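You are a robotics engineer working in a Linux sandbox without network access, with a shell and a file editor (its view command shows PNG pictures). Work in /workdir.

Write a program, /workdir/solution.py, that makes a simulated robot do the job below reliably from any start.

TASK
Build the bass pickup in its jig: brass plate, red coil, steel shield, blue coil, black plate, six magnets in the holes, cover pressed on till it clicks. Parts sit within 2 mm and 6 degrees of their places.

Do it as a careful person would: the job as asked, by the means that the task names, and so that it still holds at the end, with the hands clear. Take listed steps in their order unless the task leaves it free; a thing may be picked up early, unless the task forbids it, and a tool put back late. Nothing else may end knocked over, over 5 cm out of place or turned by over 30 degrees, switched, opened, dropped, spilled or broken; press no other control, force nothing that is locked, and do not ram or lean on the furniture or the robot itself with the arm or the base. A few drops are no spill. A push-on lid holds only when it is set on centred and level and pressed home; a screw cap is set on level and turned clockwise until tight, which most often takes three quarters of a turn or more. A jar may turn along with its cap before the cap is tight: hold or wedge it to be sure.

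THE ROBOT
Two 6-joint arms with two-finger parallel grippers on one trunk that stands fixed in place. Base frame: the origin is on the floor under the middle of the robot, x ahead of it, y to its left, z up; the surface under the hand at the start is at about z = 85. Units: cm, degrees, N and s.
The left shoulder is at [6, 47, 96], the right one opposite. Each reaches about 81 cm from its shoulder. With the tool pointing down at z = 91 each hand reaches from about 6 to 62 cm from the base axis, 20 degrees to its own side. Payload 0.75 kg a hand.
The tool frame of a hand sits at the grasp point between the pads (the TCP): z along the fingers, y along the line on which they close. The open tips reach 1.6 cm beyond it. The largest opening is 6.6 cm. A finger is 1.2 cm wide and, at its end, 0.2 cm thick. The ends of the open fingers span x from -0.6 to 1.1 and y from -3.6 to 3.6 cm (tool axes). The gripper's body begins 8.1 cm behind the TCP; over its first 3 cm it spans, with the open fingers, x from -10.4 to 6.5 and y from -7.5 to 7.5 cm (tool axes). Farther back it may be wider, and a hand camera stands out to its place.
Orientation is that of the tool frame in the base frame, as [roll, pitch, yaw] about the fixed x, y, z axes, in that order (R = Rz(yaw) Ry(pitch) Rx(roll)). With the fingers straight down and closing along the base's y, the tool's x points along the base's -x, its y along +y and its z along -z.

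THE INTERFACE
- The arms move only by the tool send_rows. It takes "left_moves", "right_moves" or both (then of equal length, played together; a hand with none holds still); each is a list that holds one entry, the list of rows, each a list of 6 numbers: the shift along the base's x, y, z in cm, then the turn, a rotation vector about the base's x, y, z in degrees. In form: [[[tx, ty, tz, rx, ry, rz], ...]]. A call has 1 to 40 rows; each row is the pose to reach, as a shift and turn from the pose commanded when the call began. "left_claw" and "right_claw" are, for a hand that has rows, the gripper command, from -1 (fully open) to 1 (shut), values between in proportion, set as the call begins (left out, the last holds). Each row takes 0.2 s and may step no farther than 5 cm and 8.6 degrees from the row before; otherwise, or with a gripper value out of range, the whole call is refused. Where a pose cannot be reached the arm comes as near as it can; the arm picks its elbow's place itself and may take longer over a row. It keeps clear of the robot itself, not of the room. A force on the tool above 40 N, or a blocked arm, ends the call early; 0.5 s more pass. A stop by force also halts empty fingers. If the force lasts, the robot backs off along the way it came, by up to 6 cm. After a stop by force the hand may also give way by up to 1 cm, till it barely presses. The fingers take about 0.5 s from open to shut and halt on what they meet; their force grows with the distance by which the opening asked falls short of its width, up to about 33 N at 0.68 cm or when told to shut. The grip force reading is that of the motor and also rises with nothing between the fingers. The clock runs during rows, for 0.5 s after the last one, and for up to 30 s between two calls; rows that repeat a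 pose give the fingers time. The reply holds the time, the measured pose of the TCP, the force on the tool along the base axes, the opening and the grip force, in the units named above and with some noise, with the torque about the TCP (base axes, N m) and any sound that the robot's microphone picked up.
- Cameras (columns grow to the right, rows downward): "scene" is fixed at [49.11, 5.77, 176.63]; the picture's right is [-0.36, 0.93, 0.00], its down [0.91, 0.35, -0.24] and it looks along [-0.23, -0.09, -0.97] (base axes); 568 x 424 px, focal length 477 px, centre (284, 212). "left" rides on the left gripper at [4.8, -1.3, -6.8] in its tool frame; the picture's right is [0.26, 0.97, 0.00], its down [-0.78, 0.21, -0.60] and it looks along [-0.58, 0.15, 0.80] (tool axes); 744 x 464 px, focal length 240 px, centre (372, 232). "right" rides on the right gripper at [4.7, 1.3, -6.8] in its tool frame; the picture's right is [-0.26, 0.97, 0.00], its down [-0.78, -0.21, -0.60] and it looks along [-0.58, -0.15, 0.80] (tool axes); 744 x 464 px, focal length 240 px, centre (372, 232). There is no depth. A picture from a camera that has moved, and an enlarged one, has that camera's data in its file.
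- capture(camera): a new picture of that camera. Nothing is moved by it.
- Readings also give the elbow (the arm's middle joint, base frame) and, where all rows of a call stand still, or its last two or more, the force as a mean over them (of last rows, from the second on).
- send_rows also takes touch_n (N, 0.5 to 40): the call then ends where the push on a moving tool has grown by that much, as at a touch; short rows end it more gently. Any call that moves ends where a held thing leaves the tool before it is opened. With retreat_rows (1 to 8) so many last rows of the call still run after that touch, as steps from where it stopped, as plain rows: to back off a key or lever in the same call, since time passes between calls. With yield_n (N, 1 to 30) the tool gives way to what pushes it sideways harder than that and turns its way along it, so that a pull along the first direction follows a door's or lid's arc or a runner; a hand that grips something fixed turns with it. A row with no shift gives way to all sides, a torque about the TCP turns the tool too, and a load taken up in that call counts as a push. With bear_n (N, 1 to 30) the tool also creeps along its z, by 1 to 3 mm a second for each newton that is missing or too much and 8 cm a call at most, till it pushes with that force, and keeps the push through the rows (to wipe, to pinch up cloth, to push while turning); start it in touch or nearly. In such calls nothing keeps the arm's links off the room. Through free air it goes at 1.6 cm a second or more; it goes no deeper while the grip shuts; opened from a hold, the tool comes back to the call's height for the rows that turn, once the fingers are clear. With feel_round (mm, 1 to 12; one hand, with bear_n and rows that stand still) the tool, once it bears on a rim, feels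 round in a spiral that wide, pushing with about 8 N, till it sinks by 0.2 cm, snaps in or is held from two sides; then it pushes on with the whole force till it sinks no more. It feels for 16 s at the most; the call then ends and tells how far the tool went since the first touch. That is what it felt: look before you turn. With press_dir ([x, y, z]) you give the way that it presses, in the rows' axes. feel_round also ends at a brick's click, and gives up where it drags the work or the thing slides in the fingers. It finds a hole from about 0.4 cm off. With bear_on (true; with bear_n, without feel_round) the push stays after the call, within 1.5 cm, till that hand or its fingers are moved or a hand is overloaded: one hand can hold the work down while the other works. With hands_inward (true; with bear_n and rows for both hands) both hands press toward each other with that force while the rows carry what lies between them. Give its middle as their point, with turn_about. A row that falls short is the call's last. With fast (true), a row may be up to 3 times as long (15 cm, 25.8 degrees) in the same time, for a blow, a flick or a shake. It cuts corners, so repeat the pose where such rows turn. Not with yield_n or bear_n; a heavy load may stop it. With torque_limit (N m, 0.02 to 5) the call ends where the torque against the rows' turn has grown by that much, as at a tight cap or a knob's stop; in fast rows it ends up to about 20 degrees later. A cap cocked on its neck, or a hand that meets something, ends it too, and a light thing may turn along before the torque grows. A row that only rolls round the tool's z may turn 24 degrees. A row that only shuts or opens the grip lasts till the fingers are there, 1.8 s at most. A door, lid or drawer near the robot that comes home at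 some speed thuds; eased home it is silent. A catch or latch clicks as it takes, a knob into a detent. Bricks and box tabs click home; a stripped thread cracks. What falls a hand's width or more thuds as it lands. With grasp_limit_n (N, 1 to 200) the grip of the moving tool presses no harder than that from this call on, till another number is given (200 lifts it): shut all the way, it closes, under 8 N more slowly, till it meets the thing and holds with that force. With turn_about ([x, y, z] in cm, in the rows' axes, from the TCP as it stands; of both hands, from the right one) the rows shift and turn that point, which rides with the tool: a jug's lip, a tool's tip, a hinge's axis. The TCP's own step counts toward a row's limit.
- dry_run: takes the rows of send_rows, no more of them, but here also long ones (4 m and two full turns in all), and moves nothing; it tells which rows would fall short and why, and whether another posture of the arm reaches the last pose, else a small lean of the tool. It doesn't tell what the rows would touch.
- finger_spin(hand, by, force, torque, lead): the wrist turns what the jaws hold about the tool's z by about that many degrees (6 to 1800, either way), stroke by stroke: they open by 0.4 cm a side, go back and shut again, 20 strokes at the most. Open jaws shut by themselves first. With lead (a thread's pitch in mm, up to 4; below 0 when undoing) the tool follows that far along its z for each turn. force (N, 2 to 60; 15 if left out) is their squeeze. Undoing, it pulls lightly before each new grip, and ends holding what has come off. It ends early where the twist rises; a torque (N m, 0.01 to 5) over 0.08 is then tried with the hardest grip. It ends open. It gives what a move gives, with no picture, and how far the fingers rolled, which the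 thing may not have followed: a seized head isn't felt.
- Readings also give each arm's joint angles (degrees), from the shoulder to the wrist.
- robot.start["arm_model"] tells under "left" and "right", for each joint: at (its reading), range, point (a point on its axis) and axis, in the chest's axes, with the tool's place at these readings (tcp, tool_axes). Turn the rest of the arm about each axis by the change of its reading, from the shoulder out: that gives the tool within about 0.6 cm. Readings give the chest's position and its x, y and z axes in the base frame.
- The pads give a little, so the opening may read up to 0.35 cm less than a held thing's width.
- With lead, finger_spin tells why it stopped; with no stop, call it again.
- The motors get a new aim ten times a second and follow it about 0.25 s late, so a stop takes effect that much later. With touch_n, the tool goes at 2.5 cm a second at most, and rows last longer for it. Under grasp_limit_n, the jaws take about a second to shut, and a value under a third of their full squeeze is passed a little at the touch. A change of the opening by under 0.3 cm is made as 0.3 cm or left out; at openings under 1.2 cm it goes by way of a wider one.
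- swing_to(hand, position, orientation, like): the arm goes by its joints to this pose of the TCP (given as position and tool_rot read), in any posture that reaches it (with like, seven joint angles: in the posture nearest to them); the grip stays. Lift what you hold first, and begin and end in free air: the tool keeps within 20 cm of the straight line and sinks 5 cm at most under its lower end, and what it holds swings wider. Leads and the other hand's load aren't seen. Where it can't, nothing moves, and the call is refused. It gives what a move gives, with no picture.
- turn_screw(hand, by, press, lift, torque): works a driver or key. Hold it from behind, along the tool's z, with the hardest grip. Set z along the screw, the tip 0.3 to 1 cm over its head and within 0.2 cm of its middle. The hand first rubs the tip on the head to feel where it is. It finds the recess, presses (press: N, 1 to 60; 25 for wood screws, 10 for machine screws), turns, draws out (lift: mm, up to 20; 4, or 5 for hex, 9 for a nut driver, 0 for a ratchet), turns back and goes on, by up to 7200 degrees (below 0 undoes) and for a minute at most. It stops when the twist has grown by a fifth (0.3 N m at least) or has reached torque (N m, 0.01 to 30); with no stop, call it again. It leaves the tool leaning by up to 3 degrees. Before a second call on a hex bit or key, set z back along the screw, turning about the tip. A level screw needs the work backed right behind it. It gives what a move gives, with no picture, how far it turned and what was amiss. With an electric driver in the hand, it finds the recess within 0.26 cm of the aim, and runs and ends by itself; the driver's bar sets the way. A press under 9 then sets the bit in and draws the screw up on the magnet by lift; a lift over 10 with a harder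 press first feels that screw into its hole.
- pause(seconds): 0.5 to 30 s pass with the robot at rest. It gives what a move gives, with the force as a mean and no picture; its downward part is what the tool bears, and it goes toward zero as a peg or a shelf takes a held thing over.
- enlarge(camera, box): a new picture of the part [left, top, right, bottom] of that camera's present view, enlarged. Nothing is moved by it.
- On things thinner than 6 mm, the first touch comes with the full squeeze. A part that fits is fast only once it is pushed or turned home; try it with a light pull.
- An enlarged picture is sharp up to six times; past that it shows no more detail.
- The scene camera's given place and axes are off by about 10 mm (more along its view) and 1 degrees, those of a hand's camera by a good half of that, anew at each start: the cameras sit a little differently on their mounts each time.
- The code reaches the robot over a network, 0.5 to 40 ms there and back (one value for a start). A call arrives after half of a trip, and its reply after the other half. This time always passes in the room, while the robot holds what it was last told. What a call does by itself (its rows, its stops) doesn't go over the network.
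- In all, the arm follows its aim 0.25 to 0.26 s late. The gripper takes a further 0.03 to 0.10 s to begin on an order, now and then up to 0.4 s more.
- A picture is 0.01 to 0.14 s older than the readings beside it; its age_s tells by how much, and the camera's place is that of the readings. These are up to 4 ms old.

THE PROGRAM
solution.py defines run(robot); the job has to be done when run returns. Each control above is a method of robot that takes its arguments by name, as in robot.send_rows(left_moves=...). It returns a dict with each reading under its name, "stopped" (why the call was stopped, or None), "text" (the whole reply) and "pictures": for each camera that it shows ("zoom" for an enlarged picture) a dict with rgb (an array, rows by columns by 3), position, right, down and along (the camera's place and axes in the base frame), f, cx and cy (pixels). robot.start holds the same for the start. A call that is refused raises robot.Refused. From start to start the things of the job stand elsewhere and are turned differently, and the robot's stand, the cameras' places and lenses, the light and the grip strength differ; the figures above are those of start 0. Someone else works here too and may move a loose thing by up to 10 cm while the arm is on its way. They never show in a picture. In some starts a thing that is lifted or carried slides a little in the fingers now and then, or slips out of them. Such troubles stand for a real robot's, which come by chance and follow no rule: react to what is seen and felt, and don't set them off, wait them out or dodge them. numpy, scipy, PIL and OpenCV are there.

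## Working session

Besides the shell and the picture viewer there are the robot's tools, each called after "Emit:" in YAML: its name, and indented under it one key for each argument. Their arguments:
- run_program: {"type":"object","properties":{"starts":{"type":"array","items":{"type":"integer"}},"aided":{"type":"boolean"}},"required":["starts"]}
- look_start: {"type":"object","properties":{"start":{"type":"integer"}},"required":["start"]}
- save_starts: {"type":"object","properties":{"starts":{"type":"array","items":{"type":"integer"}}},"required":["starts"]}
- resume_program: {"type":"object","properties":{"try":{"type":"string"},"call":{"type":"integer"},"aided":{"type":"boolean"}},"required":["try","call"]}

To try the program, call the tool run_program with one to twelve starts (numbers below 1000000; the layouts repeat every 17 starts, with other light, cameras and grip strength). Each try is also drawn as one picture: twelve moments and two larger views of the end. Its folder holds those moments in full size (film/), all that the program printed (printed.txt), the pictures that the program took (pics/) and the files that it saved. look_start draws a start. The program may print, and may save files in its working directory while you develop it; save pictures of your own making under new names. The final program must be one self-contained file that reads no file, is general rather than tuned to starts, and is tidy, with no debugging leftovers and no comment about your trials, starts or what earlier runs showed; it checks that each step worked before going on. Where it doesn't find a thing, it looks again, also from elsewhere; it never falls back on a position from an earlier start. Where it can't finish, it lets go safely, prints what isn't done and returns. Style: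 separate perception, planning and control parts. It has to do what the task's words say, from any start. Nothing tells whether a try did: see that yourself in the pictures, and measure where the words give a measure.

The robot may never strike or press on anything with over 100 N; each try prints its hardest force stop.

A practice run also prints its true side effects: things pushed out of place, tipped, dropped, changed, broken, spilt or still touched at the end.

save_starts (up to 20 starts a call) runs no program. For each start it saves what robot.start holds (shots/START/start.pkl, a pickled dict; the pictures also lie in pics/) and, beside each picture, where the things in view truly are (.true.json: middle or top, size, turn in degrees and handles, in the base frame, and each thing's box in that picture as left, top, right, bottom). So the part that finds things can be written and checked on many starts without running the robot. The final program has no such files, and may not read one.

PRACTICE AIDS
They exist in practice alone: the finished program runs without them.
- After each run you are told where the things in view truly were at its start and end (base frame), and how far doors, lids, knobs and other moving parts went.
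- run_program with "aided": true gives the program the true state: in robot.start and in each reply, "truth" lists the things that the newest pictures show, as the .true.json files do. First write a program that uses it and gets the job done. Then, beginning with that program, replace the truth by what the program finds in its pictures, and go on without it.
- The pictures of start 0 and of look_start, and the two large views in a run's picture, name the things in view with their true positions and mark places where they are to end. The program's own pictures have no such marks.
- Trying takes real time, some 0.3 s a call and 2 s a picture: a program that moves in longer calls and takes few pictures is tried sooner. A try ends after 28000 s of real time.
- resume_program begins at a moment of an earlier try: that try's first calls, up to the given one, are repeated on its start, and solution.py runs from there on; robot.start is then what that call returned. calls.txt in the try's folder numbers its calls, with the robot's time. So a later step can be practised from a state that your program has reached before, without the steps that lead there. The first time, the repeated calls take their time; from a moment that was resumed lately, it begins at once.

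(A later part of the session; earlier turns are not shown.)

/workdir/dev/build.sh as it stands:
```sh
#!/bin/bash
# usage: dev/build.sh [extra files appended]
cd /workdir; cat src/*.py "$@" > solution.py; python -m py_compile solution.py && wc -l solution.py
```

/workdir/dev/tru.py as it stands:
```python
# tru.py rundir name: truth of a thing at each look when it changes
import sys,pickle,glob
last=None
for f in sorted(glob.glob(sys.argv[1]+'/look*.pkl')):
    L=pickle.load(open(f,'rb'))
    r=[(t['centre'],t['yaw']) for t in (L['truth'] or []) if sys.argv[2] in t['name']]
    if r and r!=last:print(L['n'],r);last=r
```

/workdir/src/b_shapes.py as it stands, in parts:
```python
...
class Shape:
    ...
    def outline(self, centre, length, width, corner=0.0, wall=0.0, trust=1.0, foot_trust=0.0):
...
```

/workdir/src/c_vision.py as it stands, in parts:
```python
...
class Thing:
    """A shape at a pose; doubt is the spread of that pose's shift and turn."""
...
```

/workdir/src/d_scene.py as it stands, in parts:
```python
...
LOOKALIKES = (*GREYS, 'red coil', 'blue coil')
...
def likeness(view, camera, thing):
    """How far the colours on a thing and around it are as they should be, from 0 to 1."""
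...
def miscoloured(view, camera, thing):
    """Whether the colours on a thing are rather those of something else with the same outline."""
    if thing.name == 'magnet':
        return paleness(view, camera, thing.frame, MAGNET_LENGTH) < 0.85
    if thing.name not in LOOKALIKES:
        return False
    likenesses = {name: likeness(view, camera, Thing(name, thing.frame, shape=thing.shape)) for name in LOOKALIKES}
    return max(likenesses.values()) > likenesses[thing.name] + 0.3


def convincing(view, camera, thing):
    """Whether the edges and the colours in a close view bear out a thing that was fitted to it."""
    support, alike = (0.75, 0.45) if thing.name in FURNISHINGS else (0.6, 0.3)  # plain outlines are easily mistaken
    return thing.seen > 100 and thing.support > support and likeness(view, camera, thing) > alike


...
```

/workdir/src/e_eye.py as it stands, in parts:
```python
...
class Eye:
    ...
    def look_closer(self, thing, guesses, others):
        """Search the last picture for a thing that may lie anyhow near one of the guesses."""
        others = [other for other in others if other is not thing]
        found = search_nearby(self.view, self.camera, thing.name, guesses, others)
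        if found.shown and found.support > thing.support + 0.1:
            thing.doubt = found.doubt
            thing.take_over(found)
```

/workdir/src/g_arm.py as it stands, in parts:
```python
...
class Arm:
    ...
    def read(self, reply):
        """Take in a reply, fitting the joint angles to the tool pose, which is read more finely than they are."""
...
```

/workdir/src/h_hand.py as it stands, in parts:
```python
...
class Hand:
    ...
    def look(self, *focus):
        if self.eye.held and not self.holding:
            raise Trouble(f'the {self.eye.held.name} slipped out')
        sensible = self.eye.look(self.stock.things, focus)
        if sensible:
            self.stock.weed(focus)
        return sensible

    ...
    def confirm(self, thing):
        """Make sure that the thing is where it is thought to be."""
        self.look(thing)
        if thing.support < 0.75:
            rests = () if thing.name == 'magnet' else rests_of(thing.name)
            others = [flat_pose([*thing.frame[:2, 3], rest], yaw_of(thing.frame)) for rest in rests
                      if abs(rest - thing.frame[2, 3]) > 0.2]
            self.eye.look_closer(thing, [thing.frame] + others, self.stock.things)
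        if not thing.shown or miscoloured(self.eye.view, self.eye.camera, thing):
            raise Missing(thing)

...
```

```bash
cd /workdir && python - <<'EOF'
import re
p='src/d_scene.py';s=open(p).read()
old=s[s.index("    if thing.name not in LOOKALIKES:\n        return False\n"):s.index("\n\ndef convincing")]
new='''    rival = max(likeness(view, camera, Thing(name, thing.frame, shape=thing.shape)) for name in LOOKALIKES)
    return rival > likeness(view, camera, thing) + (0.3 if thing.name in LOOKALIKES else 0.6)
'''
s=s.replace(old,new).replace("Whether the colours on a thing are rather those of something else with the same outline.","Whether the colours on a thing are rather those of something else with a similar outline.")
open(p,'w').write(s)
p='src/h_hand.py';s=open(p).read()
s=s.replace('''        self.look(thing)
        if thing.support < 0.75:
''','''        sensible = self.look(thing)
        if thing.support < 0.75:
''').replace('''            self.eye.look_closer(thing, [thing.frame] + others, self.stock.things)
        if not thing.shown or miscoloured(''','''            self.eye.look_closer(thing, [thing.frame] + others, self.stock.things)
        if not thing.shown or not (sensible or self.look(thing)) or miscoloured(''')
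open(p,'w').write(s)
EOF
sed -n 229,290p runs/026_start88/trace.txt | cut -c1-230
```

```text
== take magnet right tilt 26 c324 t=547
  L74 c326 r ok=0 d=[0. 0. 0. 0. 0. 0.] mag:552/10 mag:133/21 mag:123/79 mag:183/4 mag:156/9 moved [ 0.22 -1.64 -0.    0.   -0.   -0.04]
  settle 0.25 n=1 [ 0.01 -0.01 -0.04 -0.21  0.15 -0.23] 
  L75 c329 r ok=0 d=[0. 0. 0. 0. 0. 0.] mag:680/11 mag:153/11 mag:143/78 mag:230/6 mag:192/10 moved [0. 0. 0. 0. 0. 0.]
  settle 0.15 n=1 [-0.03 -0.04 -0.12 -0.22  0.16 -0.26] 
  sink n=1 [-0.01 -0.    0.07 -0.23  0.13 -0.18] 
  sink n=2 [-0.01 -0.04  0.11 -0.26  0.11 -0.13] 
  sink n=0 [-0.01 -0.04  0.11 -0.26  0.11 -0.13] 
  shut: opening 0.81 force 32.7
== insert   c335 t=562
  L76 c337 r ok=1 d=[-0.    0.04  0.05  0.1  -0.04  0.04] jig:237/91 bla:765/88 held 110/74 [-0.11 -0.05 -0.21  0.24  1.62 -0.04]
  settle 0.25 n=1 [ 0.01  0.02 -0.03  0.47 -0.07  0.24] 
  settle 0.15 n=1 [-0.01 -0.02 -0.08  0.08 -0.05  0.15] 
  L77 c340 r ok=1 d=[ 0.    0.01  0.01  0.01 -0.08 -0.06] jig:357/87 bra:285/44 bla:862/82 held 107/50 [-0.01  0.   -0.01  0.18 -0.14 -0.05]
  settle 0.05 n=3 [ 0.   -0.01 -0.04 -0.17  0.33  0.28] 
  sink n=2 [-0.06 -0.1  -0.77 -1.    0.73  0.31] B
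  L78 c346 r ok=1 d=[-0.05 -0.02  0.03  0.01 -0.03 -0.03] jig:375/88 bra:321/47 bla:940/63 held 120/49 [ 0.36  0.01 -0.23 -0.05  5.88  0.01]
=> enter [0.79 0.87] 
  L79 c348 r ok=1 d=[ 0.01 -0.01  0.    0.08 -0.03 -0.02] jig:239/91 bla:775/84 held 111/88 [-0.37 -0.01  0.36  0.74 -6.97 -0.14]
  settle 0.25 n=1 [-0.    0.03 -0.09 -0.34  0.11 -0.12] 
  settle 0.15 n=1 [-0.02  0.11  0.06 -0.39  0.14 -0.08] 
  L80 c351 r ok=1 d=[-0.04  0.02 -0.03 -0.02 -0.03 -0.  ] jig:351/87 bla:842/63 held 110/73 [-0.02 -0.   -0.    0.09 -0.64 -0.04]
  settle 0.05 n=2 [ 0.02 -0.04  0.08 -1.05  0.6  -0.08] 
  sink n=2 [-0.09 -0.21 -0.69 -1.8   0.86 -0.07] B
  L81 c356 r ok=1 d=[ 0.   -0.05  0.03  0.    0.12  0.09] jig:342/88 bra:257/36 bla:890/66 held 110/84 [ 0.03 -0.   -0.01  0.11  0.62 -0.02]
=> enter [0.72 0.7 ] 
  L82 c359 r ok=1 d=[ 0.03  0.03  0.01  0.03 -0.02 -0.05] jig:159/92 bra:117/58 bla:752/87 held 115/81 [ 0.    0.01  0.    0.21  0.22 -0.06]
  settle 0.25 n=1 [ 0.07 -0.03  0.01  0.25  0.11 -0.  ] 
  settle 0.15 n=1 [ 0.04  0.   -0.05  0.1   0.19 -0.05] 
  L83 c362 r ok=1 d=[ 0.04  0.    0.   -0.03 -0.02  0.06] jig:320/88 bra:238/38 bla:820/84 held 112/83 [ 0.01 -0.    0.   -0.03  0.06  0.02]
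  settle 0.05 n=3 [-0.01  0.04  0.08  0.15  0.18 -0.12] 
  sink n=2 [-0.05 -0.08 -0.62 -0.43  0.45 -0.08] B
  L84 c368 r ok=1 d=[-0.08 -0.02  0.01  0.16 -0.34 -0.04] jig:378/89 bra:268/55 bla:905/61 held 112/80 [-0.   -0.   -0.    0.    0.11  0.  ]
=> enter [0.64 0.63] 
  L85 c370 r ok=1 d=[ 0.02 -0.04 -0.01 -0.02  0.04  0.  ] jig:272/89 bra:175/49 bla:760/68 held 115/78 [ 0.06  0.02 -0.06 -0.08  0.97  0.02]
  settle 0.25 n=2 [ 0.    0.02  0.    0.03 -0.1   0.26] 
  settle 0.15 n=1 [ 0.1   0.04 -0.14  0.04 -0.11  0.23] 
  L86 c374 r ok=1 d=[-0.01  0.03 -0.02  0.1  -0.04  0.11] jig:341/87 bla:840/64 held 120/74 [-0.01  0.   -0.01 -0.16 -0.08  0.05]
  settle 0.05 n=2 [ 0.02 -0.04  0.05  0.19 -0.34 -0.06] 
  sink n=2 [-0.12 -0.16 -0.69 -0.48  0.02 -0.08] B
  L87 c379 r ok=1 d=[-0.04  0.04  0.03  0.04 -0.06 -0.09] jig:316/87 bra:288/47 bla:910/75 held 117/81 [ 0.01 -0.    0.   -0.1   0.1   0.05]
=> enter [0.72 0.71] 
  L88 c382 r ok=1 d=[ 0.04 -0.01  0.   -0.01  0.1   0.12] jig:312/96 bla:675/84 held 120/80 [ 0.    0.01  0.01  0.18  0.07 -0.14]
  settle 0.25 n=1 [ 0.07  0.12  0.03  0.13  0.33 -0.16] 
  settle 0.15 n=1 [ 0.09  0.07  0.14 -0.28  0.43 -0.17] 
  L89 c385 r ok=1 d=[-0.02  0.02  0.01  0.03 -0.16 -0.09] jig:371/86 bra:292/29 bla:947/76 held 117/72 [ 0.   -0.   -0.   -0.06  0.07  0.05]
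  settle 0.05 n=1 [-0.03 -0.04 -0.05 -0.87  0.86 -0.37] 
  sink n=2 [-0.06 -0.11 -0.68 -1.45  1.08 -0.45] B
  L90 c389 r ok=1 d=[-0.02 -0.01  0.03  0.03 -0.05 -0.09] jig:352/87 bra:308/46 bla:945/66 held 116/68 [-0.   -0.   -0.01 -0.11  0.12  0.12]
=> enter [0.72 0.69] 
  L91 c391 r ok=1 d=[-0.02 -0.01  0.01 -0.03  0.07  0.03] jig:212/92 bla:790/83 held 117/72 [-0.    0.   -0.    0.08  0.11 -0.08]
  settle 0.25 n=1 [ 0.05  0.02 -0.07 -0.34  0.34 -0.14] 
  settle 0.15 n=1 [ 0.01 -0.02 -0.   -0.63  0.66 -0.31] 
  L92 c394 r ok=1 d=[-0.    0.   -0.03  0.   -0.01  0.01] jig:343/88 bra:285/39 bla:935/77 held 117/64 [ 0.02  0.01 -0.01 -0.2   0.44  0.05]
  settle 0.05 n=1 [-0.   -0.01 -0.03 -0.41  0.27 -0.41] 
  sink n=3 [-0.02  0.06  0.09 -0.88  0.57 -0.49] 
  L93 c399 r ok=1 d=[ 0.05  0.03  0.03 -0.18  0.57  0.  ] jig:413/88 bra:345/35 bla:1037/71 held 65/46 [-0.01 -0.03 -0.01 -0.19  0.26  0.05]
=> enter [-0.04 -0.05] 
  sink n=2 [ 0.04  0.04  0.06 -0.87 -0.24 -0.56] 
  L94 c403 r ok=1 d=[ 0.01 -0.   -0.01  0.04 -0.21  0.03] jig:438/89 mag:96/58 bra:380/47 bla:1080/67 moved [-0.02  0.02  0.07 -0.09 -0.21  0.  ]
=> inspect True [ 0.01  0.01  0.   -0.    0.   -0.  ]
== take magnet right tilt 24 c405 t=640
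```

```bash
cd /workdir && python dev/show.py runs/026_start88 77 78 80 83 84 92 crop=290,150,470,330 s=3 cols=3 && python dev/tru.py runs/026_start88 black; python dev/tru.py runs/026_start88 jig;  python dev/tru.py runs/026_start88 brass
```

```text
1 [([47.5, -0.8, 86.4], 1.0)]
48 [([38.6, 5.9, 93.2], 90.0)]
49 [([34.4, 9.0, 92.1], 90.0)]
50 [([34.6, 8.9, 90.1], 90.0)]
51 [([34.6, 8.9, 89.4], 90.0)]
52 [([34.6, 9.0, 89.2], 90.0)]
69 [([34.6, 8.9, 89.2], 90.0)]
70 [([34.6, 9.0, 89.2], 90.0)]
72 [([34.6, 8.9, 89.2], 90.0)]
78 [([34.6, 9.0, 89.2], 90.0)]
1 [([47.4, 5.8, 87.7], 1.0)]
7 [([47.5, 5.8, 87.7], 1.0)]
14 [([38.7, 12.2, 92.0], -90.0)]
15 [([34.5, 8.7, 91.1], -90.0)]
16 [([34.6, 8.9, 88.7], -90.0)]
17 [([34.6, 8.9, 88.0], -90.0)]
18 [([34.6, 9.0, 87.9], -90.0)]
19 [([34.6, 9.0, 87.8], -90.0)]
```

View /workdir/dev/a.png

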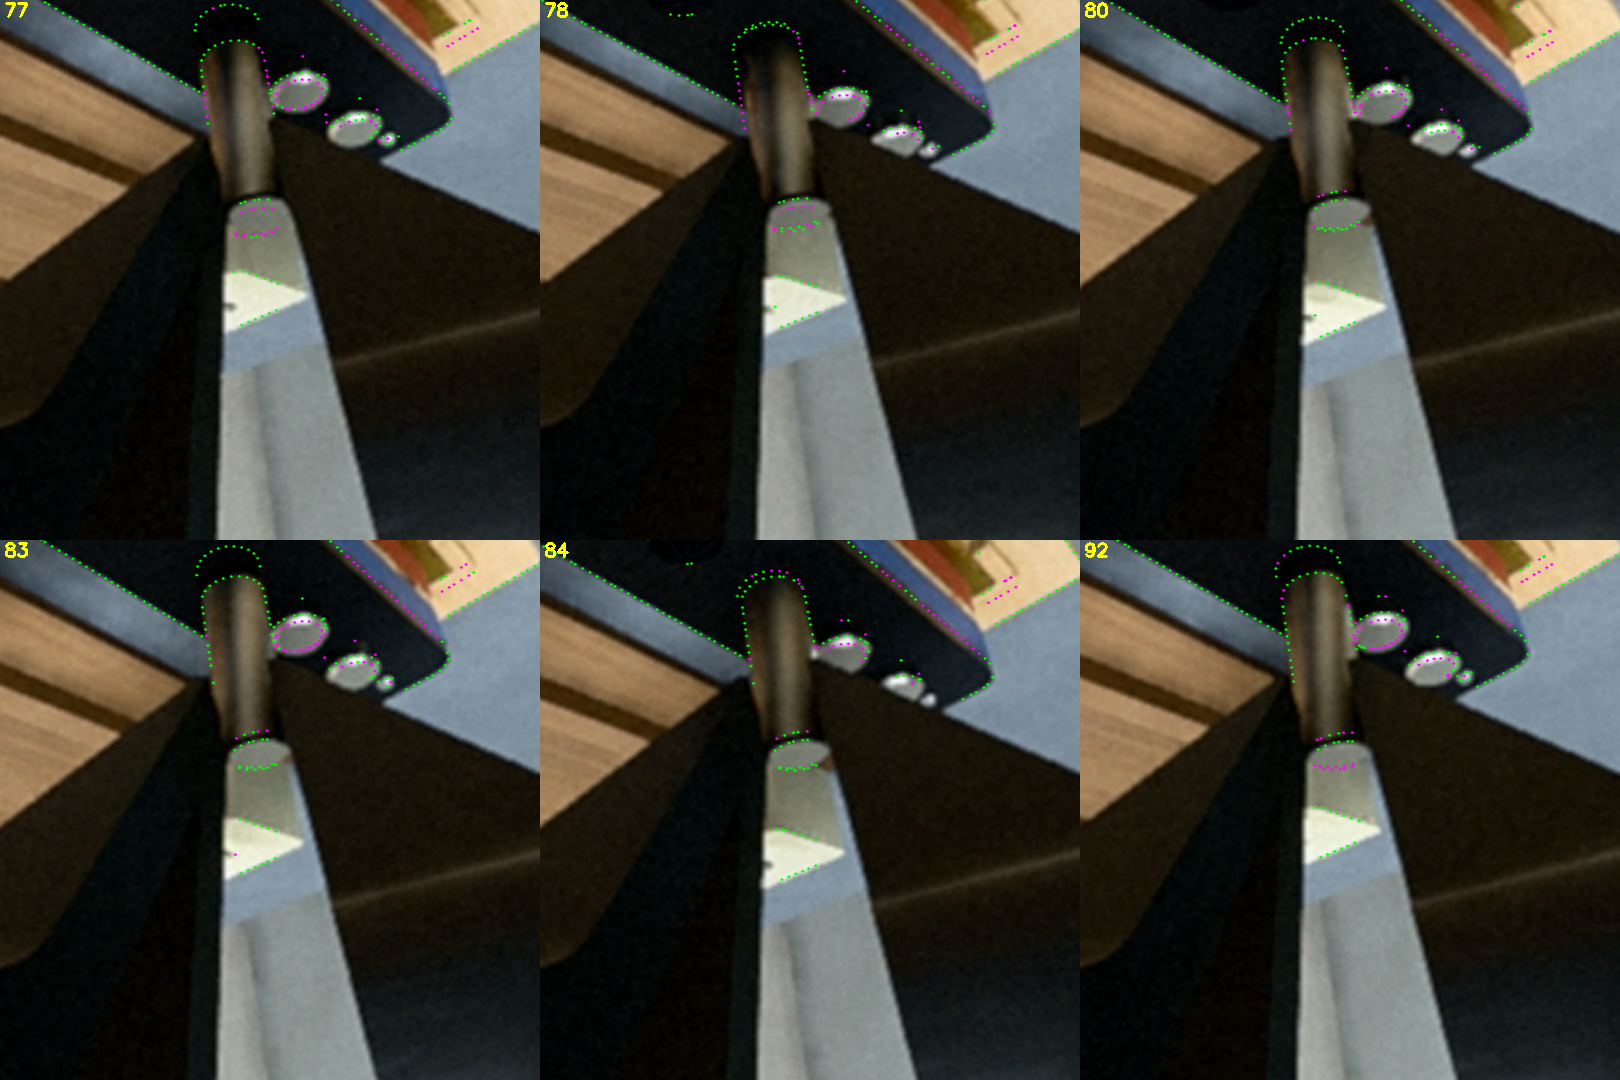

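```bash
cd /workdir && dev/build.sh dev/hooks.py && df -h /workdir | tail -1 && du -sh runs
```

```text
1903 solution.py
/dev/vda        252G  8.5G   73G  11% /
7.0G	runs
```

Emit:
run_program:
  starts: [98,99,100,101,102,103,104,105,106,107,108,109]
  aided: true

```text
start 98: the program ran to its end; ended at 573 s after 423 calls; force stops 0; side effects: none; picture: runs/027_start98/film.png
truly, at the start (base frame, cm): brass plate middle [48.3, 1.6, 87.7], turned 0.0 degrees; red coil middle [48.2, -11.2, 86.8], turned 0.0 degrees; steel shield middle [48.2, -17.4, 86.4], turned 0.0 degrees; blue coil middle [48.3, 8.0, 86.8], turned 0.0 degrees; black plate middle [48.3, -5.0, 86.4], turned 0.0 degrees; pole magnet middle [33.1, -18.0, 86.9], turned -104.0 degrees; pole magnet middle [32.1, -21.9, 86.9], turned -104.0 degrees; pole magnet middle [31.1, -25.8, 86.9], turned -104.0 degrees; pole magnet middle [36.8, -19.0, 86.9], turned -104.0 degrees; pole magnet middle [35.8, -22.8, 86.9], turned -104.0 degrees; pole magnet middle [34.8, -26.7, 86.9], turned -104.0 degrees; pickup cover middle [48.3, 14.6, 87.6], turned 0.0 degrees; magnet rack middle [33.9, -22.4, 85.7], turned -104.0 degrees; pickup parts rack middle [48.3, -1.6, 85.6], turned -90.0 degrees; sanding block middle [63.0, -6.0, 86.5], turned -10.0 degrees; felt buffing block middle [63.0, -18.0, 86.5], turned -78.0 degrees
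truly, at the end (base frame, cm): brass plate middle [34.6, -1.0, 87.8], turned -90.0 degrees; black plate middle [34.6, -1.0, 89.2], turned 90.0 degrees; pole magnet middle [34.6, 3.3, 88.3], turned -85.0 degrees; pole magnet middle [34.6, -0.1, 88.3], turned -90.0 degrees; pole magnet middle [34.6, -3.5, 88.3], turned -83.0 degrees; pole magnet middle [34.6, 1.6, 88.3], turned -81.0 degrees; pole magnet middle [34.6, -1.8, 88.3], turned -76.0 degrees; pole magnet middle [34.6, -5.2, 88.3], turned -82.0 degrees; pickup cover middle [34.6, -1.0, 88.3], turned -90.0 degrees; magnet rack middle [33.5, -22.8, 85.7], turned -104.0 degrees
c420 The pickup is built.
 bra:o red:o ste:o blu:o bla:o mag:o mag:o mag:o mag:o mag:xo mag:o cov:o

start 99: the program ran to its end; ended at 601 s after 452 calls; force stops 0; side effects: none; picture: runs/027_start99/film.png
truly, at the start (base frame, cm): brass plate middle [53.2, 5.2, 87.7], turned 0.0 degrees; red coil middle [53.2, -7.6, 86.8], turned 0.0 degrees; steel shield middle [53.2, -13.8, 86.4], turned 0.0 degrees; blue coil middle [53.2, 11.6, 86.8], turned 0.0 degrees; black plate middle [53.2, -1.4, 86.4], turned 0.0 degrees; pole magnet middle [37.4, -11.5, 86.9], turned -101.0 degrees; pole magnet middle [36.6, -15.5, 86.9], turned -101.0 degrees; pole magnet middle [35.8, -19.4, 86.9], turned -101.0 degrees; pole magnet middle [41.1, -12.3, 86.9], turned -101.0 degrees; pole magnet middle [40.4, -16.2, 86.9], turned -101.0 degrees; pole magnet middle [39.6, -20.1, 86.9], turned -101.0 degrees; pickup cover middle [53.2, 18.2, 87.6], turned 0.0 degrees; magnet rack middle [38.5, -15.8, 85.7], turned -101.0 degrees; pickup parts rack middle [53.2, 2.0, 85.6], turned -90.0 degrees; felt buffing block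 middle [68.0, -13.0, 86.5], turned -78.0 degrees; wax tin lid middle [70.0, -23.0, 87.9], turned -90.0 degrees
truly, at the end (base frame, cm): brass plate middle [39.6, 4.0, 87.8], turned -90.0 degrees; black plate middle [39.6, 3.9, 89.2], turned 90.0 degrees; pole magnet middle [39.6, 8.2, 88.3], turned -95.0 degrees; pole magnet middle [39.6, 4.8, 88.3], turned -95.0 degrees; pole magnet middle [39.7, 1.4, 88.3], turned -85.0 degrees; pole magnet middle [39.6, 6.5, 88.3], turned -86.0 degrees; pole magnet middle [39.6, 3.1, 88.3], turned -84.0 degrees; pole magnet middle [39.7, -0.3, 88.3], turned -86.0 degrees; pickup cover middle [39.6, 4.0, 88.3], turned -89.0 degrees; magnet rack middle [38.2, -16.0, 85.7], turned -100.0 degrees
c449 The pickup is built.
 bra:o! red:xxo ste:xo blu:o bla:o mag:o mag:o mag:o mag:o mag:o mag:o cov:o

start 100: the program ran to its end; ended at 535 s after 400 calls; force stops 0; side effects: none; picture: runs/027_start100/film.png
truly, at the start (base frame, cm): brass plate middle [42.3, 12.4, 87.7], turned 2.0 degrees; red coil middle [42.6, -0.4, 86.8], turned 2.0 degrees; steel shield middle [42.8, -6.6, 86.4], turned 2.0 degrees; blue coil middle [42.1, 18.8, 86.8], turned 2.0 degrees; black plate middle [42.5, 5.8, 86.4], turned 2.0 degrees; pole magnet middle [26.1, -5.7, 86.9], turned -94.0 degrees; pole magnet middle [25.9, -9.7, 86.9], turned -94.0 degrees; pole magnet middle [25.6, -13.7, 86.9], turned -94.0 degrees; pole magnet middle [29.9, -6.0, 86.9], turned -94.0 degrees; pole magnet middle [29.7, -10.0, 86.9], turned -94.0 degrees; pole magnet middle [29.4, -14.0, 86.9], turned -94.0 degrees; pickup cover middle [41.9, 25.4, 87.6], turned 2.0 degrees; magnet rack middle [27.8, -9.8, 85.7], turned -94.0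 degrees; pickup parts rack middle [42.4, 9.2, 85.6], turned -88.0 degrees; felt buffing block middle [58.0, -8.0, 86.5], turned -78.0 degrees; wax tin lid middle [60.0, -18.0, 87.9], turned -90.0 degrees
truly, at the end (base frame, cm): brass plate middle [29.6, 9.0, 87.8], turned -90.0 degrees; black plate middle [29.6, 9.0, 89.2], turned -90.0 degrees; pole magnet middle [29.6, 13.2, 88.3], turned -77.0 degrees; pole magnet middle [29.6, 9.8, 88.3], turned -78.0 degrees; pole magnet middle [29.6, 6.4, 88.3], turned -88.0 degrees; pole magnet middle [29.7, 11.5, 88.3], turned -83.0 degrees; pole magnet middle [29.6, 8.1, 88.3], turned -86.0 degrees; pole magnet middle [29.6, 4.7, 88.3], turned -84.0 degrees; pickup cover middle [29.6, 9.0, 88.3], turned -90.0 degrees; magnet rack middle [27.7, -10.1, 85.7], turned -94.0 degrees; pickup parts rack middle [42.4, 9.2, 85.6], turned -88.0 degrees
c397 The pickup is built.
 bra:o red:o ste:o blu:o bla:o mag:o mag:o mag:o mag:xo mag:o mag:o cov:o

start 101: the program ran to its end; ended at 564 s after 428 calls; force stops 0; side effects: none; picture: runs/027_start101/film.png
truly, at the start (base frame, cm): brass plate middle [47.9, 2.8, 87.7], turned 2.0 degrees; red coil middle [48.3, -10.0, 86.8], turned 2.0 degrees; steel shield middle [48.5, -16.2, 86.4], turned 2.0 degrees; blue coil middle [47.7, 9.2, 86.8], turned 2.0 degrees; black plate middle [48.1, -3.8, 86.4], turned 2.0 degrees; pole magnet middle [32.5, -11.4, 86.9], turned -89.0 degrees; pole magnet middle [32.6, -15.4, 86.9], turned -89.0 degrees; pole magnet middle [32.7, -19.4, 86.9], turned -89.0 degrees; pole magnet middle [36.3, -11.3, 86.9], turned -89.0 degrees; pole magnet middle [36.4, -15.3, 86.9], turned -89.0 degrees; pole magnet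 middle [36.5, -19.3, 86.9], turned -89.0 degrees; pickup cover middle [47.5, 15.8, 87.6], turned 2.0 degrees; magnet rack middle [34.5, -15.3, 85.7], turned -89.0 degrees; pickup parts rack middle [48.0, -0.4, 85.6], turned -88.0 degrees; felt buffing block middle [63.0, -13.0, 86.5], turned -78.0 degrees; sanding block middle [63.0, -1.0, 86.5], turned -10.0 degrees
truly, at the end (base frame, cm): black plate middle [34.6, 4.0, 89.2], turned 90.0 degrees; pole magnet middle [34.6, 6.5, 88.3], turned -77.0 degrees; pole magnet middle [34.6, 3.1, 88.3], turned -79.0 degrees; pole magnet middle [34.6, -0.3, 88.3], turned -77.0 degrees; pole magnet middle [34.6, 8.2, 88.3], turned -72.0 degrees; pole magnet middle [34.6, 4.8, 88.3], turned -60.0 degrees; pole magnet middle [34.6, 1.4, 88.3], turned -69.0 degrees; pickup cover middle [34.6, 4.0, 88.3], turned -90.0 degrees; magnet rack middle [34.5, -15.3, 85.7], turned -88.0 degrees
c425 The pickup is built.
 bra:o red:o ste:o blu:o bla:o mag:o mag:o mag:xo mag:xo mag:o mag:o cov:o

start 102: the program ran to its end; ended at 710 s after 530 calls; force stops 0; side effects: none; picture: runs/027_start102/film.png
truly, at the start (base frame, cm): brass plate middle [48.1, 5.5, 87.7], turned 1.0 degrees; red coil middle [48.2, -7.3, 86.8], turned 1.0 degrees; steel shield middle [48.3, -13.5, 86.4], turned 1.0 degrees; blue coil middle [48.1, 11.9, 86.8], turned 1.0 degrees; black plate middle [48.2, -1.1, 86.4], turned 1.0 degrees; pole magnet middle [33.2, -12.6, 86.9], turned -90.0 degrees; pole magnet middle [33.2, -16.6, 86.9], turned -90.0 degrees; pole magnet middle [33.2, -20.6, 86.9], turned -90.0 degrees; pole magnet middle [37.0, -12.6, 86.9], turned -90.0 degrees; pole magnet middle [37.0, -16.6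, 86.9], turned -90.0 degrees; pole magnet middle [37.0, -20.6, 86.9], turned -90.0 degrees; pickup cover middle [48.0, 18.5, 87.6], turned 1.0 degrees; magnet rack middle [35.1, -16.6, 85.7], turned -90.0 degrees; pickup parts rack middle [48.1, 2.3, 85.6], turned -89.0 degrees; felt buffing block middle [63.0, -13.0, 86.5], turned -78.0 degrees; wax tin lid middle [65.0, -23.0, 87.9], turned -90.0 degrees
truly, at the end (base frame, cm): black plate middle [34.6, 3.9, 89.2], turned 90.0 degrees; pole magnet middle [34.6, 8.2, 88.3], turned -85.0 degrees; pole magnet middle [34.6, 3.1, 88.3], turned -76.0 degrees; pole magnet middle [34.6, -0.3, 88.3], turned -68.0 degrees; pole magnet middle [34.6, 6.5, 88.3], turned -68.0 degrees; pole magnet middle [34.6, 4.8, 88.3], turned -74.0 degrees; pole magnet middle [34.6, 1.4, 88.3], turned -81.0 degrees; pickup cover middle [34.6, 4.0, 88.3], turned -90.0 degrees; magnet rack middle [34.8, -17.1, 85.7], turned -90.0 degrees
c200 Trying again, as the jig is not seen where it should be.
c527 The pickup is built.
 bra:o red:o ste:o blu:o bla:o mag: mag:o mag:o mag:o mag:xxo mag:xxxxo mag:xo cov:o

start 103: the program ran to its end; ended at 664 s after 468 calls; force stops 0; side effects: none; picture: runs/027_start103/film.png
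truly, at the start (base frame, cm): brass plate middle [47.8, 1.3, 87.7], turned -2.0 degrees; red coil middle [47.4, -11.5, 86.8], turned -2.0 degrees; steel shield middle [47.2, -17.7, 86.4], turned -2.0 degrees; blue coil middle [48.1, 7.7, 86.8], turned -2.0 degrees; black plate middle [47.6, -5.3, 86.4], turned -2.0 degrees; pole magnet middle [31.3, -19.0, 86.9], turned -80.0 degrees; pole magnet middle [31.9, -23.0, 86.9], turned -80.0 degrees; pole magnet middle [32.6, -26.9, 86.9], turned -80.0 degrees; pole magnet middle [35.0, -18.4, 86.9], turned -80.0 degrees; pole magnet middle [35.7, -22.3, 86.9], turned -80.0 degrees; pole magnet middle [36.3, -26.3, 86.9], turned -80.0 degrees; pickup cover middle [48.3, 14.3, 87.6], turned -2.0 degrees; magnet rack middle [33.8, -22.6, 85.7], turned -80.0 degrees; pickup parts rack middle [47.7, -1.9, 85.6], turned -92.0 degrees; sanding block middle [63.0, -11.0, 86.5], turned -10.0 degrees; felt buffing block middle [63.0, -23.0, 86.5], turned -78.0 degrees
truly, at the end (base frame, cm): brass plate middle [34.6, -6.0, 87.8], turned -90.0 degrees; black plate middle [34.6, -5.9, 89.2], turned 90.0 degrees; pole magnet middle [34.6, -3.4, 88.3], turned -75.0 degrees; pole magnet middle [34.7, -6.8, 88.3], turned -67.0 degrees; pole magnet middle [34.6, -10.2, 88.3], turned -63.0 degrees; pole magnet middle [34.6, -1.7, 88.3], turned -75.0 degrees; pole magnet middle [34.6, -5.1, 88.3], turned -73.0 degrees; pole magnet middle [34.6, -8.5, 88.3], turned -63.0 degrees; pickup cover middle [34.6, -6.0, 88.3], turned -90.0 degrees; magnet rack middle [33.5, -23.1, 85.7], turned -80.0 degrees; wax tin lid middle [65.0, -33.0, 87.9], turned -90.0 degrees; wax tin middle [65.0, -33.0, 86.4], turned -90.0 degrees
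c32 Trying again, as the left hand was stopped: stopped in row 5 (left hand): the held thing left the tool; the commanded pose is now the measured one.
c96 Trying again, as the right hand was stopped: stopped in row 6 (right hand): the held thing left the tool; the commanded pose is now the measured one.
c465 The pickup is built.
 bra:wo red:o ste:o blu:o bla:o mag:o mag:o mag:o mag:o mag:o mag:o cov:o

start 104: the program ran to its end; ended at 535 s after 404 calls; force stops 0; side effects: none; picture: runs/027_start104/film.png
truly, at the start (base frame, cm): brass plate middle [41.7, 6.0, 87.7], turned 0.0 degrees; red coil middle [41.7, -6.8, 86.8], turned 0.0 degrees; steel shield middle [41.7, -13.0, 86.4], turned 0.0 degrees; blue coil middle [41.6, 12.4, 86.8], turned 0.0 degrees; black plate middle [41.7, -0.6, 86.4], turned 0.0 degrees; pole magnet middle [26.6, -9.2, 86.9], turned -93.0 degrees; pole magnet middle [26.4, -13.2, 86.9], turned -93.0 degrees; pole magnet middle [26.2, -17.2, 86.9], turned -93.0 degrees; pole magnet middle [30.4, -9.4, 86.9], turned -93.0 degrees; pole magnet middle [30.2, -13.4, 86.9], turned -93.0 degrees; pole magnet middle [30.0, -17.4, 86.9], turned -93.0 degrees; pickup cover middle [41.6, 19.0, 87.6], turned 0.0 degrees; magnet rack middle [28.3, -13.3, 85.7], turned -93.0 degrees; pickup parts rack middle [41.7, 2.8, 85.6], turned -90.0 degrees; felt buffing block middle [58.0, -13.0, 86.5], turned -78.0 degrees; sanding block middle [58.0, -1.0, 86.5], turned -10.0 degrees
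truly, at the end (base frame, cm): brass plate middle [29.6, 4.0, 87.8], turned -90.0 degrees; black plate middle [29.6, 3.9, 89.2], turned 90.0 degrees; pole magnet middle [29.6, 8.2, 88.3], turned -88.0 degrees; pole magnet middle [29.7, 4.8, 88.3], turned -89.0 degrees; pole magnet middle [29.6, 1.4, 88.3], turned -84.0 degrees; pole magnet middle [29.7, 6.5, 88.3], turned -84.0 degrees; pole magnet middle [29.6, 3.1, 88.3], turned -80.0 degrees; pole magnet middle [29.6, -0.3, 88.3], turned -64.0 degrees; pickup cover middle [29.6, 4.0, 88.3], turned -90.0 degrees; magnet rack middle [28.2, -13.6, 85.7], turned -93.0 degrees; wax tin lid middle [60.0, -23.0, 87.9], turned -90.0 degrees; wax tin middle [60.0, -23.0, 86.4], turned -90.0 degrees
c401 The pickup is built.
 bra:o red:o ste:o blu:o bla:o mag:o mag:o mag:o mag:xo mag:o mag:o cov:o

start 105: the program ran to its end; ended at 566 s after 409 calls; force stops 0; side effects: none; picture: runs/027_start105/film.png
truly, at the start (base frame, cm): brass plate middle [47.4, 5.8, 87.7], turned 1.0 degrees; red coil middle [47.6, -7.0, 86.8], turned 1.0 degrees; steel shield middle [47.6, -13.2, 86.4], turned 1.0 degrees; blue coil middle [47.4, 12.2, 86.8], turned 1.0 degrees; black plate middle [47.5, -0.8, 86.4], turned 1.0 degrees; pole magnet middle [32.2, -9.9, 86.9], turned -81.0 degrees; pole magnet middle [32.8, -13.8, 86.9], turned -81.0 degrees; pole magnet middle [33.4, -17.8, 86.9], turned -81.0 degrees; pole magnet middle [36.0, -9.3, 86.9], turned -81.0 degrees; pole magnet middle [36.6, -13.3, 86.9], turned -81.0 degrees; pole magnet middle [37.2, -17.2, 86.9], turned -81.0 degrees; pickup cover middle [47.3, 18.8, 87.6], turned 1.0 degrees; magnet rack middle [34.7, -13.6, 85.7], turned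 -81.0 degrees; pickup parts rack middle [47.5, 2.6, 85.6], turned -89.0 degrees; felt buffing block middle [63.0, -8.0, 86.5], turned -78.0 degrees; sanding block middle [63.0, 4.0, 86.5], turned -10.0 degrees
truly, at the end (base frame, cm): black plate middle [34.6, 8.9, 89.2], turned 90.0 degrees; pole magnet middle [34.6, 11.5, 88.3], turned -66.0 degrees; pole magnet middle [34.6, 8.1, 88.3], turned -72.0 degrees; pole magnet middle [34.6, 4.7, 88.3], turned -69.0 degrees; pole magnet middle [34.6, 13.2, 88.3], turned -71.0 degrees; pole magnet middle [34.6, 9.8, 88.3], turned -68.0 degrees; pole magnet middle [34.6, 6.4, 88.3], turned -61.0 degrees; pickup cover middle [34.6, 9.0, 88.3], turned -90.0 degrees; magnet rack middle [34.6, -13.8, 85.7], turned -82.0 degrees
c406 The pickup is built.
 bra:o red:o ste:xo blu:o bla:o mag:o mag:o mag:o mag:o mag:o mag:o cov:o

start 106: the program ran to its end; ended at 528 s after 401 calls; force stops 0; side effects: none; picture: runs/027_start106/film.png
truly, at the start (base frame, cm): brass plate middle [47.5, 6.2, 87.7], turned -2.0 degrees; red coil middle [47.0, -6.5, 86.8], turned -2.0 degrees; steel shield middle [46.8, -12.7, 86.4], turned -2.0 degrees; blue coil middle [47.7, 12.6, 86.8], turned -2.0 degrees; black plate middle [47.2, -0.3, 86.4], turned -2.0 degrees; pole magnet middle [31.4, -19.5, 86.9], turned -94.0 degrees; pole magnet middle [31.2, -23.5, 86.9], turned -94.0 degrees; pole magnet middle [30.9, -27.5, 86.9], turned -94.0 degrees; pole magnet middle [35.2, -19.7, 86.9], turned -94.0 degrees; pole magnet middle [35.0, -23.7, 86.9], turned -94.0 degrees; pole magnet middle [34.7, -27.7, 86.9], turned -94.0 degrees; pickup cover middle [48.0, 19.2, 87.6], turned -2.0 degrees; magnet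 rack middle [33.1, -23.6, 85.7], turned -94.0 degrees; pickup parts rack middle [47.4, 3.1, 85.6], turned -92.0 degrees; felt buffing block middle [63.0, -18.0, 86.5], turned -78.0 degrees; wax tin lid middle [65.0, -28.0, 87.9], turned -90.0 degrees
truly, at the end (base frame, cm): brass plate middle [34.6, -1.0, 87.8], turned -90.0 degrees; black plate middle [34.6, -0.9, 89.2], turned -90.0 degrees; pole magnet middle [34.6, 3.3, 88.3], turned -69.0 degrees; pole magnet middle [34.6, -0.1, 88.3], turned -69.0 degrees; pole magnet middle [34.6, -3.5, 88.3], turned -73.0 degrees; pole magnet middle [34.6, 1.6, 88.3], turned -72.0 degrees; pole magnet middle [34.6, -1.8, 88.3], turned -78.0 degrees; pole magnet middle [34.6, -5.2, 88.3], turned -76.0 degrees; pickup cover middle [34.6, -1.0, 88.3], turned -90.0 degrees; magnet rack middle [33.0, -23.7, 85.7], turned -93.0 degrees; wax tin lid middle [65.0, -28.0, 87.9], turned -90.0 degrees
c398 The pickup is built.
 bra:o red:o ste:o blu:o bla:o mag:o mag:o mag:o mag:o mag:o mag:o cov:o

start 107: the program ran to its end; ended at 556 s after 412 calls; force stops 0; side effects: none; picture: runs/027_start107/film.png
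truly, at the start (base frame, cm): brass plate middle [42.4, 1.9, 87.7], turned -1.0 degrees; red coil middle [42.2, -10.9, 86.8], turned -1.0 degrees; steel shield middle [42.1, -17.1, 86.4], turned -1.0 degrees; blue coil middle [42.5, 8.3, 86.8], turned -1.0 degrees; black plate middle [42.3, -4.7, 86.4], turned -1.0 degrees; pole magnet middle [28.1, -16.1, 86.9], turned -105.0 degrees; pole magnet middle [27.1, -19.9, 86.9], turned -105.0 degrees; pole magnet middle [26.0, -23.8, 86.9], turned -105.0 degrees; pole magnet middle [31.8, -17.0, 86.9], turned -105.0 degrees; pole magnet middle [30.7, -20.9, 86.9], turned -105.0 degrees; pole magnet middle [29.7, -24.8, 86.9], turned -105.0 degrees; pickup cover middle [42.6, 14.9, 87.6], turned -1.0 degrees; pickup parts rack middle [42.3, -1.3, 85.6], turned -91.0 degrees; magnet rack middle [28.9, -20.4, 85.7], turned -105.0 degrees; sanding block middle [58.0, -6.0, 86.5], turned -10.0 degrees; felt buffing block middle [58.0, -18.0, 86.5], turned -78.0 degrees
truly, at the end (base frame, cm): brass plate middle [29.6, -1.0, 87.8], turned -90.0 degrees; black plate middle [29.6, -1.0, 89.2], turned 90.0 degrees; pole magnet middle [29.6, 3.3, 88.3], turned -92.0 degrees; pole magnet middle [29.6, -0.1, 88.3], turned -97.0 degrees; pole magnet middle [29.6, -3.5, 88.3], turned -93.0 degrees; pole magnet middle [29.6, 1.6, 88.3], turned -92.0 degrees; pole magnet middle [29.6, -1.8, 88.3], turned -81.0 degrees; pole magnet middle [29.6, -5.2, 88.3], turned -86.0 degrees; pickup cover middle [29.6, -1.0, 88.3], turned -90.0 degrees; magnet rack middle [28.7, -20.7, 85.7], turned -104.0 degrees; wax tin lid middle [60.0, -28.0, 87.9], turned -90.0 degrees; wax tin middle [60.0, -28.0, 86.4], turned -90.0 degrees; felt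 buffing block middle [58.0, -18.0, 86.5], turned -78.0 degrees
c409 The pickup is built.
 bra:o red:o ste:o blu:o bla:o mag:o mag:o mag:o mag:o mag:xo mag:o cov:o

start 108: the program ran to its end; ended at 600 s after 460 calls; force stops 0; side effects: none; picture: runs/027_start108/film.png
truly, at the start (base frame, cm): brass plate middle [47.4, 0.6, 87.7], turned -1.0 degrees; red coil middle [47.1, -12.2, 86.8], turned -1.0 degrees; steel shield middle [47.0, -18.4, 86.4], turned -1.0 degrees; blue coil middle [47.5, 7.0, 86.8], turned -1.0 degrees; black plate middle [47.2, -6.0, 86.4], turned -1.0 degrees; pole magnet middle [33.1, -14.3, 86.9], turned -97.0 degrees; pole magnet middle [32.6, -18.2, 86.9], turned -97.0 degrees; pole magnet middle [32.1, -22.2, 86.9], turned -97.0 degrees; pole magnet middle [36.9, -14.7, 86.9], turned -97.0 degrees; pole magnet middle [36.4, -18.7, 86.9], turned -97.0 degrees; pole magnet middle [35.9, -22.7, 86.9], turned -97.0 degrees; pickup cover middle [47.6, 13.6, 87.6], turned -1.0 degrees; magnet rack middle [34.5, -18.5, 85.7], turned -97.0 degrees; pickup parts rack middle [47.3, -2.6, 85.6], turned -91.0 degrees; felt buffing block middle [63.0, -18.0, 86.5], turned -78.0 degrees; wax tin lid middle [65.0, -28.0, 87.9], turned -90.0 degrees
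truly, at the end (base frame, cm): brass plate middle [34.6, -1.0, 87.8], turned -90.0 degrees; black plate middle [34.6, -0.9, 89.2], turned 90.0 degrees; pole magnet middle [34.6, 3.3, 88.3], turned -88.0 degrees; pole magnet middle [34.6, -0.1, 88.3], turned -81.0 degrees; pole magnet middle [34.6, -3.5, 88.3], turned -83.0 degrees; pole magnet middle [34.6, 1.6, 88.3], turned -78.0 degrees; pole magnet middle [34.6, -1.8, 88.3], turned -81.0 degrees; pole magnet middle [34.6, -5.2, 88.3], turned -78.0 degrees; pickup cover middle [34.6, -1.0, 88.3], turned -90.0 degrees; magnet rack middle [34.1, -18.8, 85.7], turned -96.0 degrees
c457 The pickup is built.
 bra:wo red:o ste:xo blu:o bla:o mag:o mag:o mag:o mag:o mag:o mag:xo cov:o

start 109: the program ran to its end; ended at 535 s after 408 calls; force stops 0; side effects: none; picture: runs/027_start109/film.png
truly, at the start (base frame, cm): brass plate middle [42.8, 16.9, 87.7], turned 2.0 degrees; red coil middle [43.2, 4.1, 86.8], turned 2.0 degrees; steel shield middle [43.5, -2.1, 86.4], turned 2.0 degrees; blue coil middle [42.6, 23.3, 86.8], turned 2.0 degrees; black plate middle [43.0, 10.3, 86.4], turned 2.0 degrees; pole magnet middle [27.4, -8.0, 86.9], turned -89.0 degrees; pole magnet middle [27.5, -12.0, 86.9], turned -89.0 degrees; pole magnet middle [27.5, -16.0, 86.9], turned -89.0 degrees; pole magnet middle [31.2, -7.9, 86.9], turned -89.0 degrees; pole magnet middle [31.3, -11.9, 86.9], turned -89.0 degrees; pole magnet middle [31.3, -15.9, 86.9], turned -89.0 degrees; pickup cover middle [42.4, 29.9, 87.6], turned 2.0 degrees; magnet rack middle [29.4, -12.0, 85.7], turned -89.0 degrees; pickup parts rack middle [42.9, 13.7, 85.6], turned -88.0 degrees; sanding block middle [58.0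, 4.0, 86.5], turned -10.0 degrees; felt buffing block middle [58.0, -8.0, 86.5], turned -78.0 degrees
truly, at the end (base frame, cm): brass plate middle [29.6, 9.0, 87.8], turned -90.0 degrees; black plate middle [29.7, 9.0, 89.2], turned -90.0 degrees; pole magnet middle [29.7, 11.5, 88.3], turned -77.0 degrees; pole magnet middle [29.7, 8.1, 88.3], turned -77.0 degrees; pole magnet middle [29.6, 4.7, 88.3], turned -75.0 degrees; pole magnet middle [29.6, 13.2, 88.3], turned -78.0 degrees; pole magnet middle [29.7, 9.8, 88.3], turned -75.0 degrees; pole magnet middle [29.7, 6.4, 88.3], turned -72.0 degrees; pickup cover middle [29.6, 9.0, 88.3], turned -90.0 degrees; magnet rack middle [29.2, -12.2, 85.7], turned -89.0 degrees; pickup parts rack middle [42.9, 13.7, 85.6], turned -88.0 degrees; wax tin lid middle [60.0, -18.0, 87.9], turned -90.0 degrees; wax tin middle [60.0, -18.0, 86.4], turned -90.0 degrees
c405 The pickup is built.
 bra:o red:o ste:o blu:o bla:o mag:o mag:o mag:xo mag:o mag:o mag:o cov:o
```

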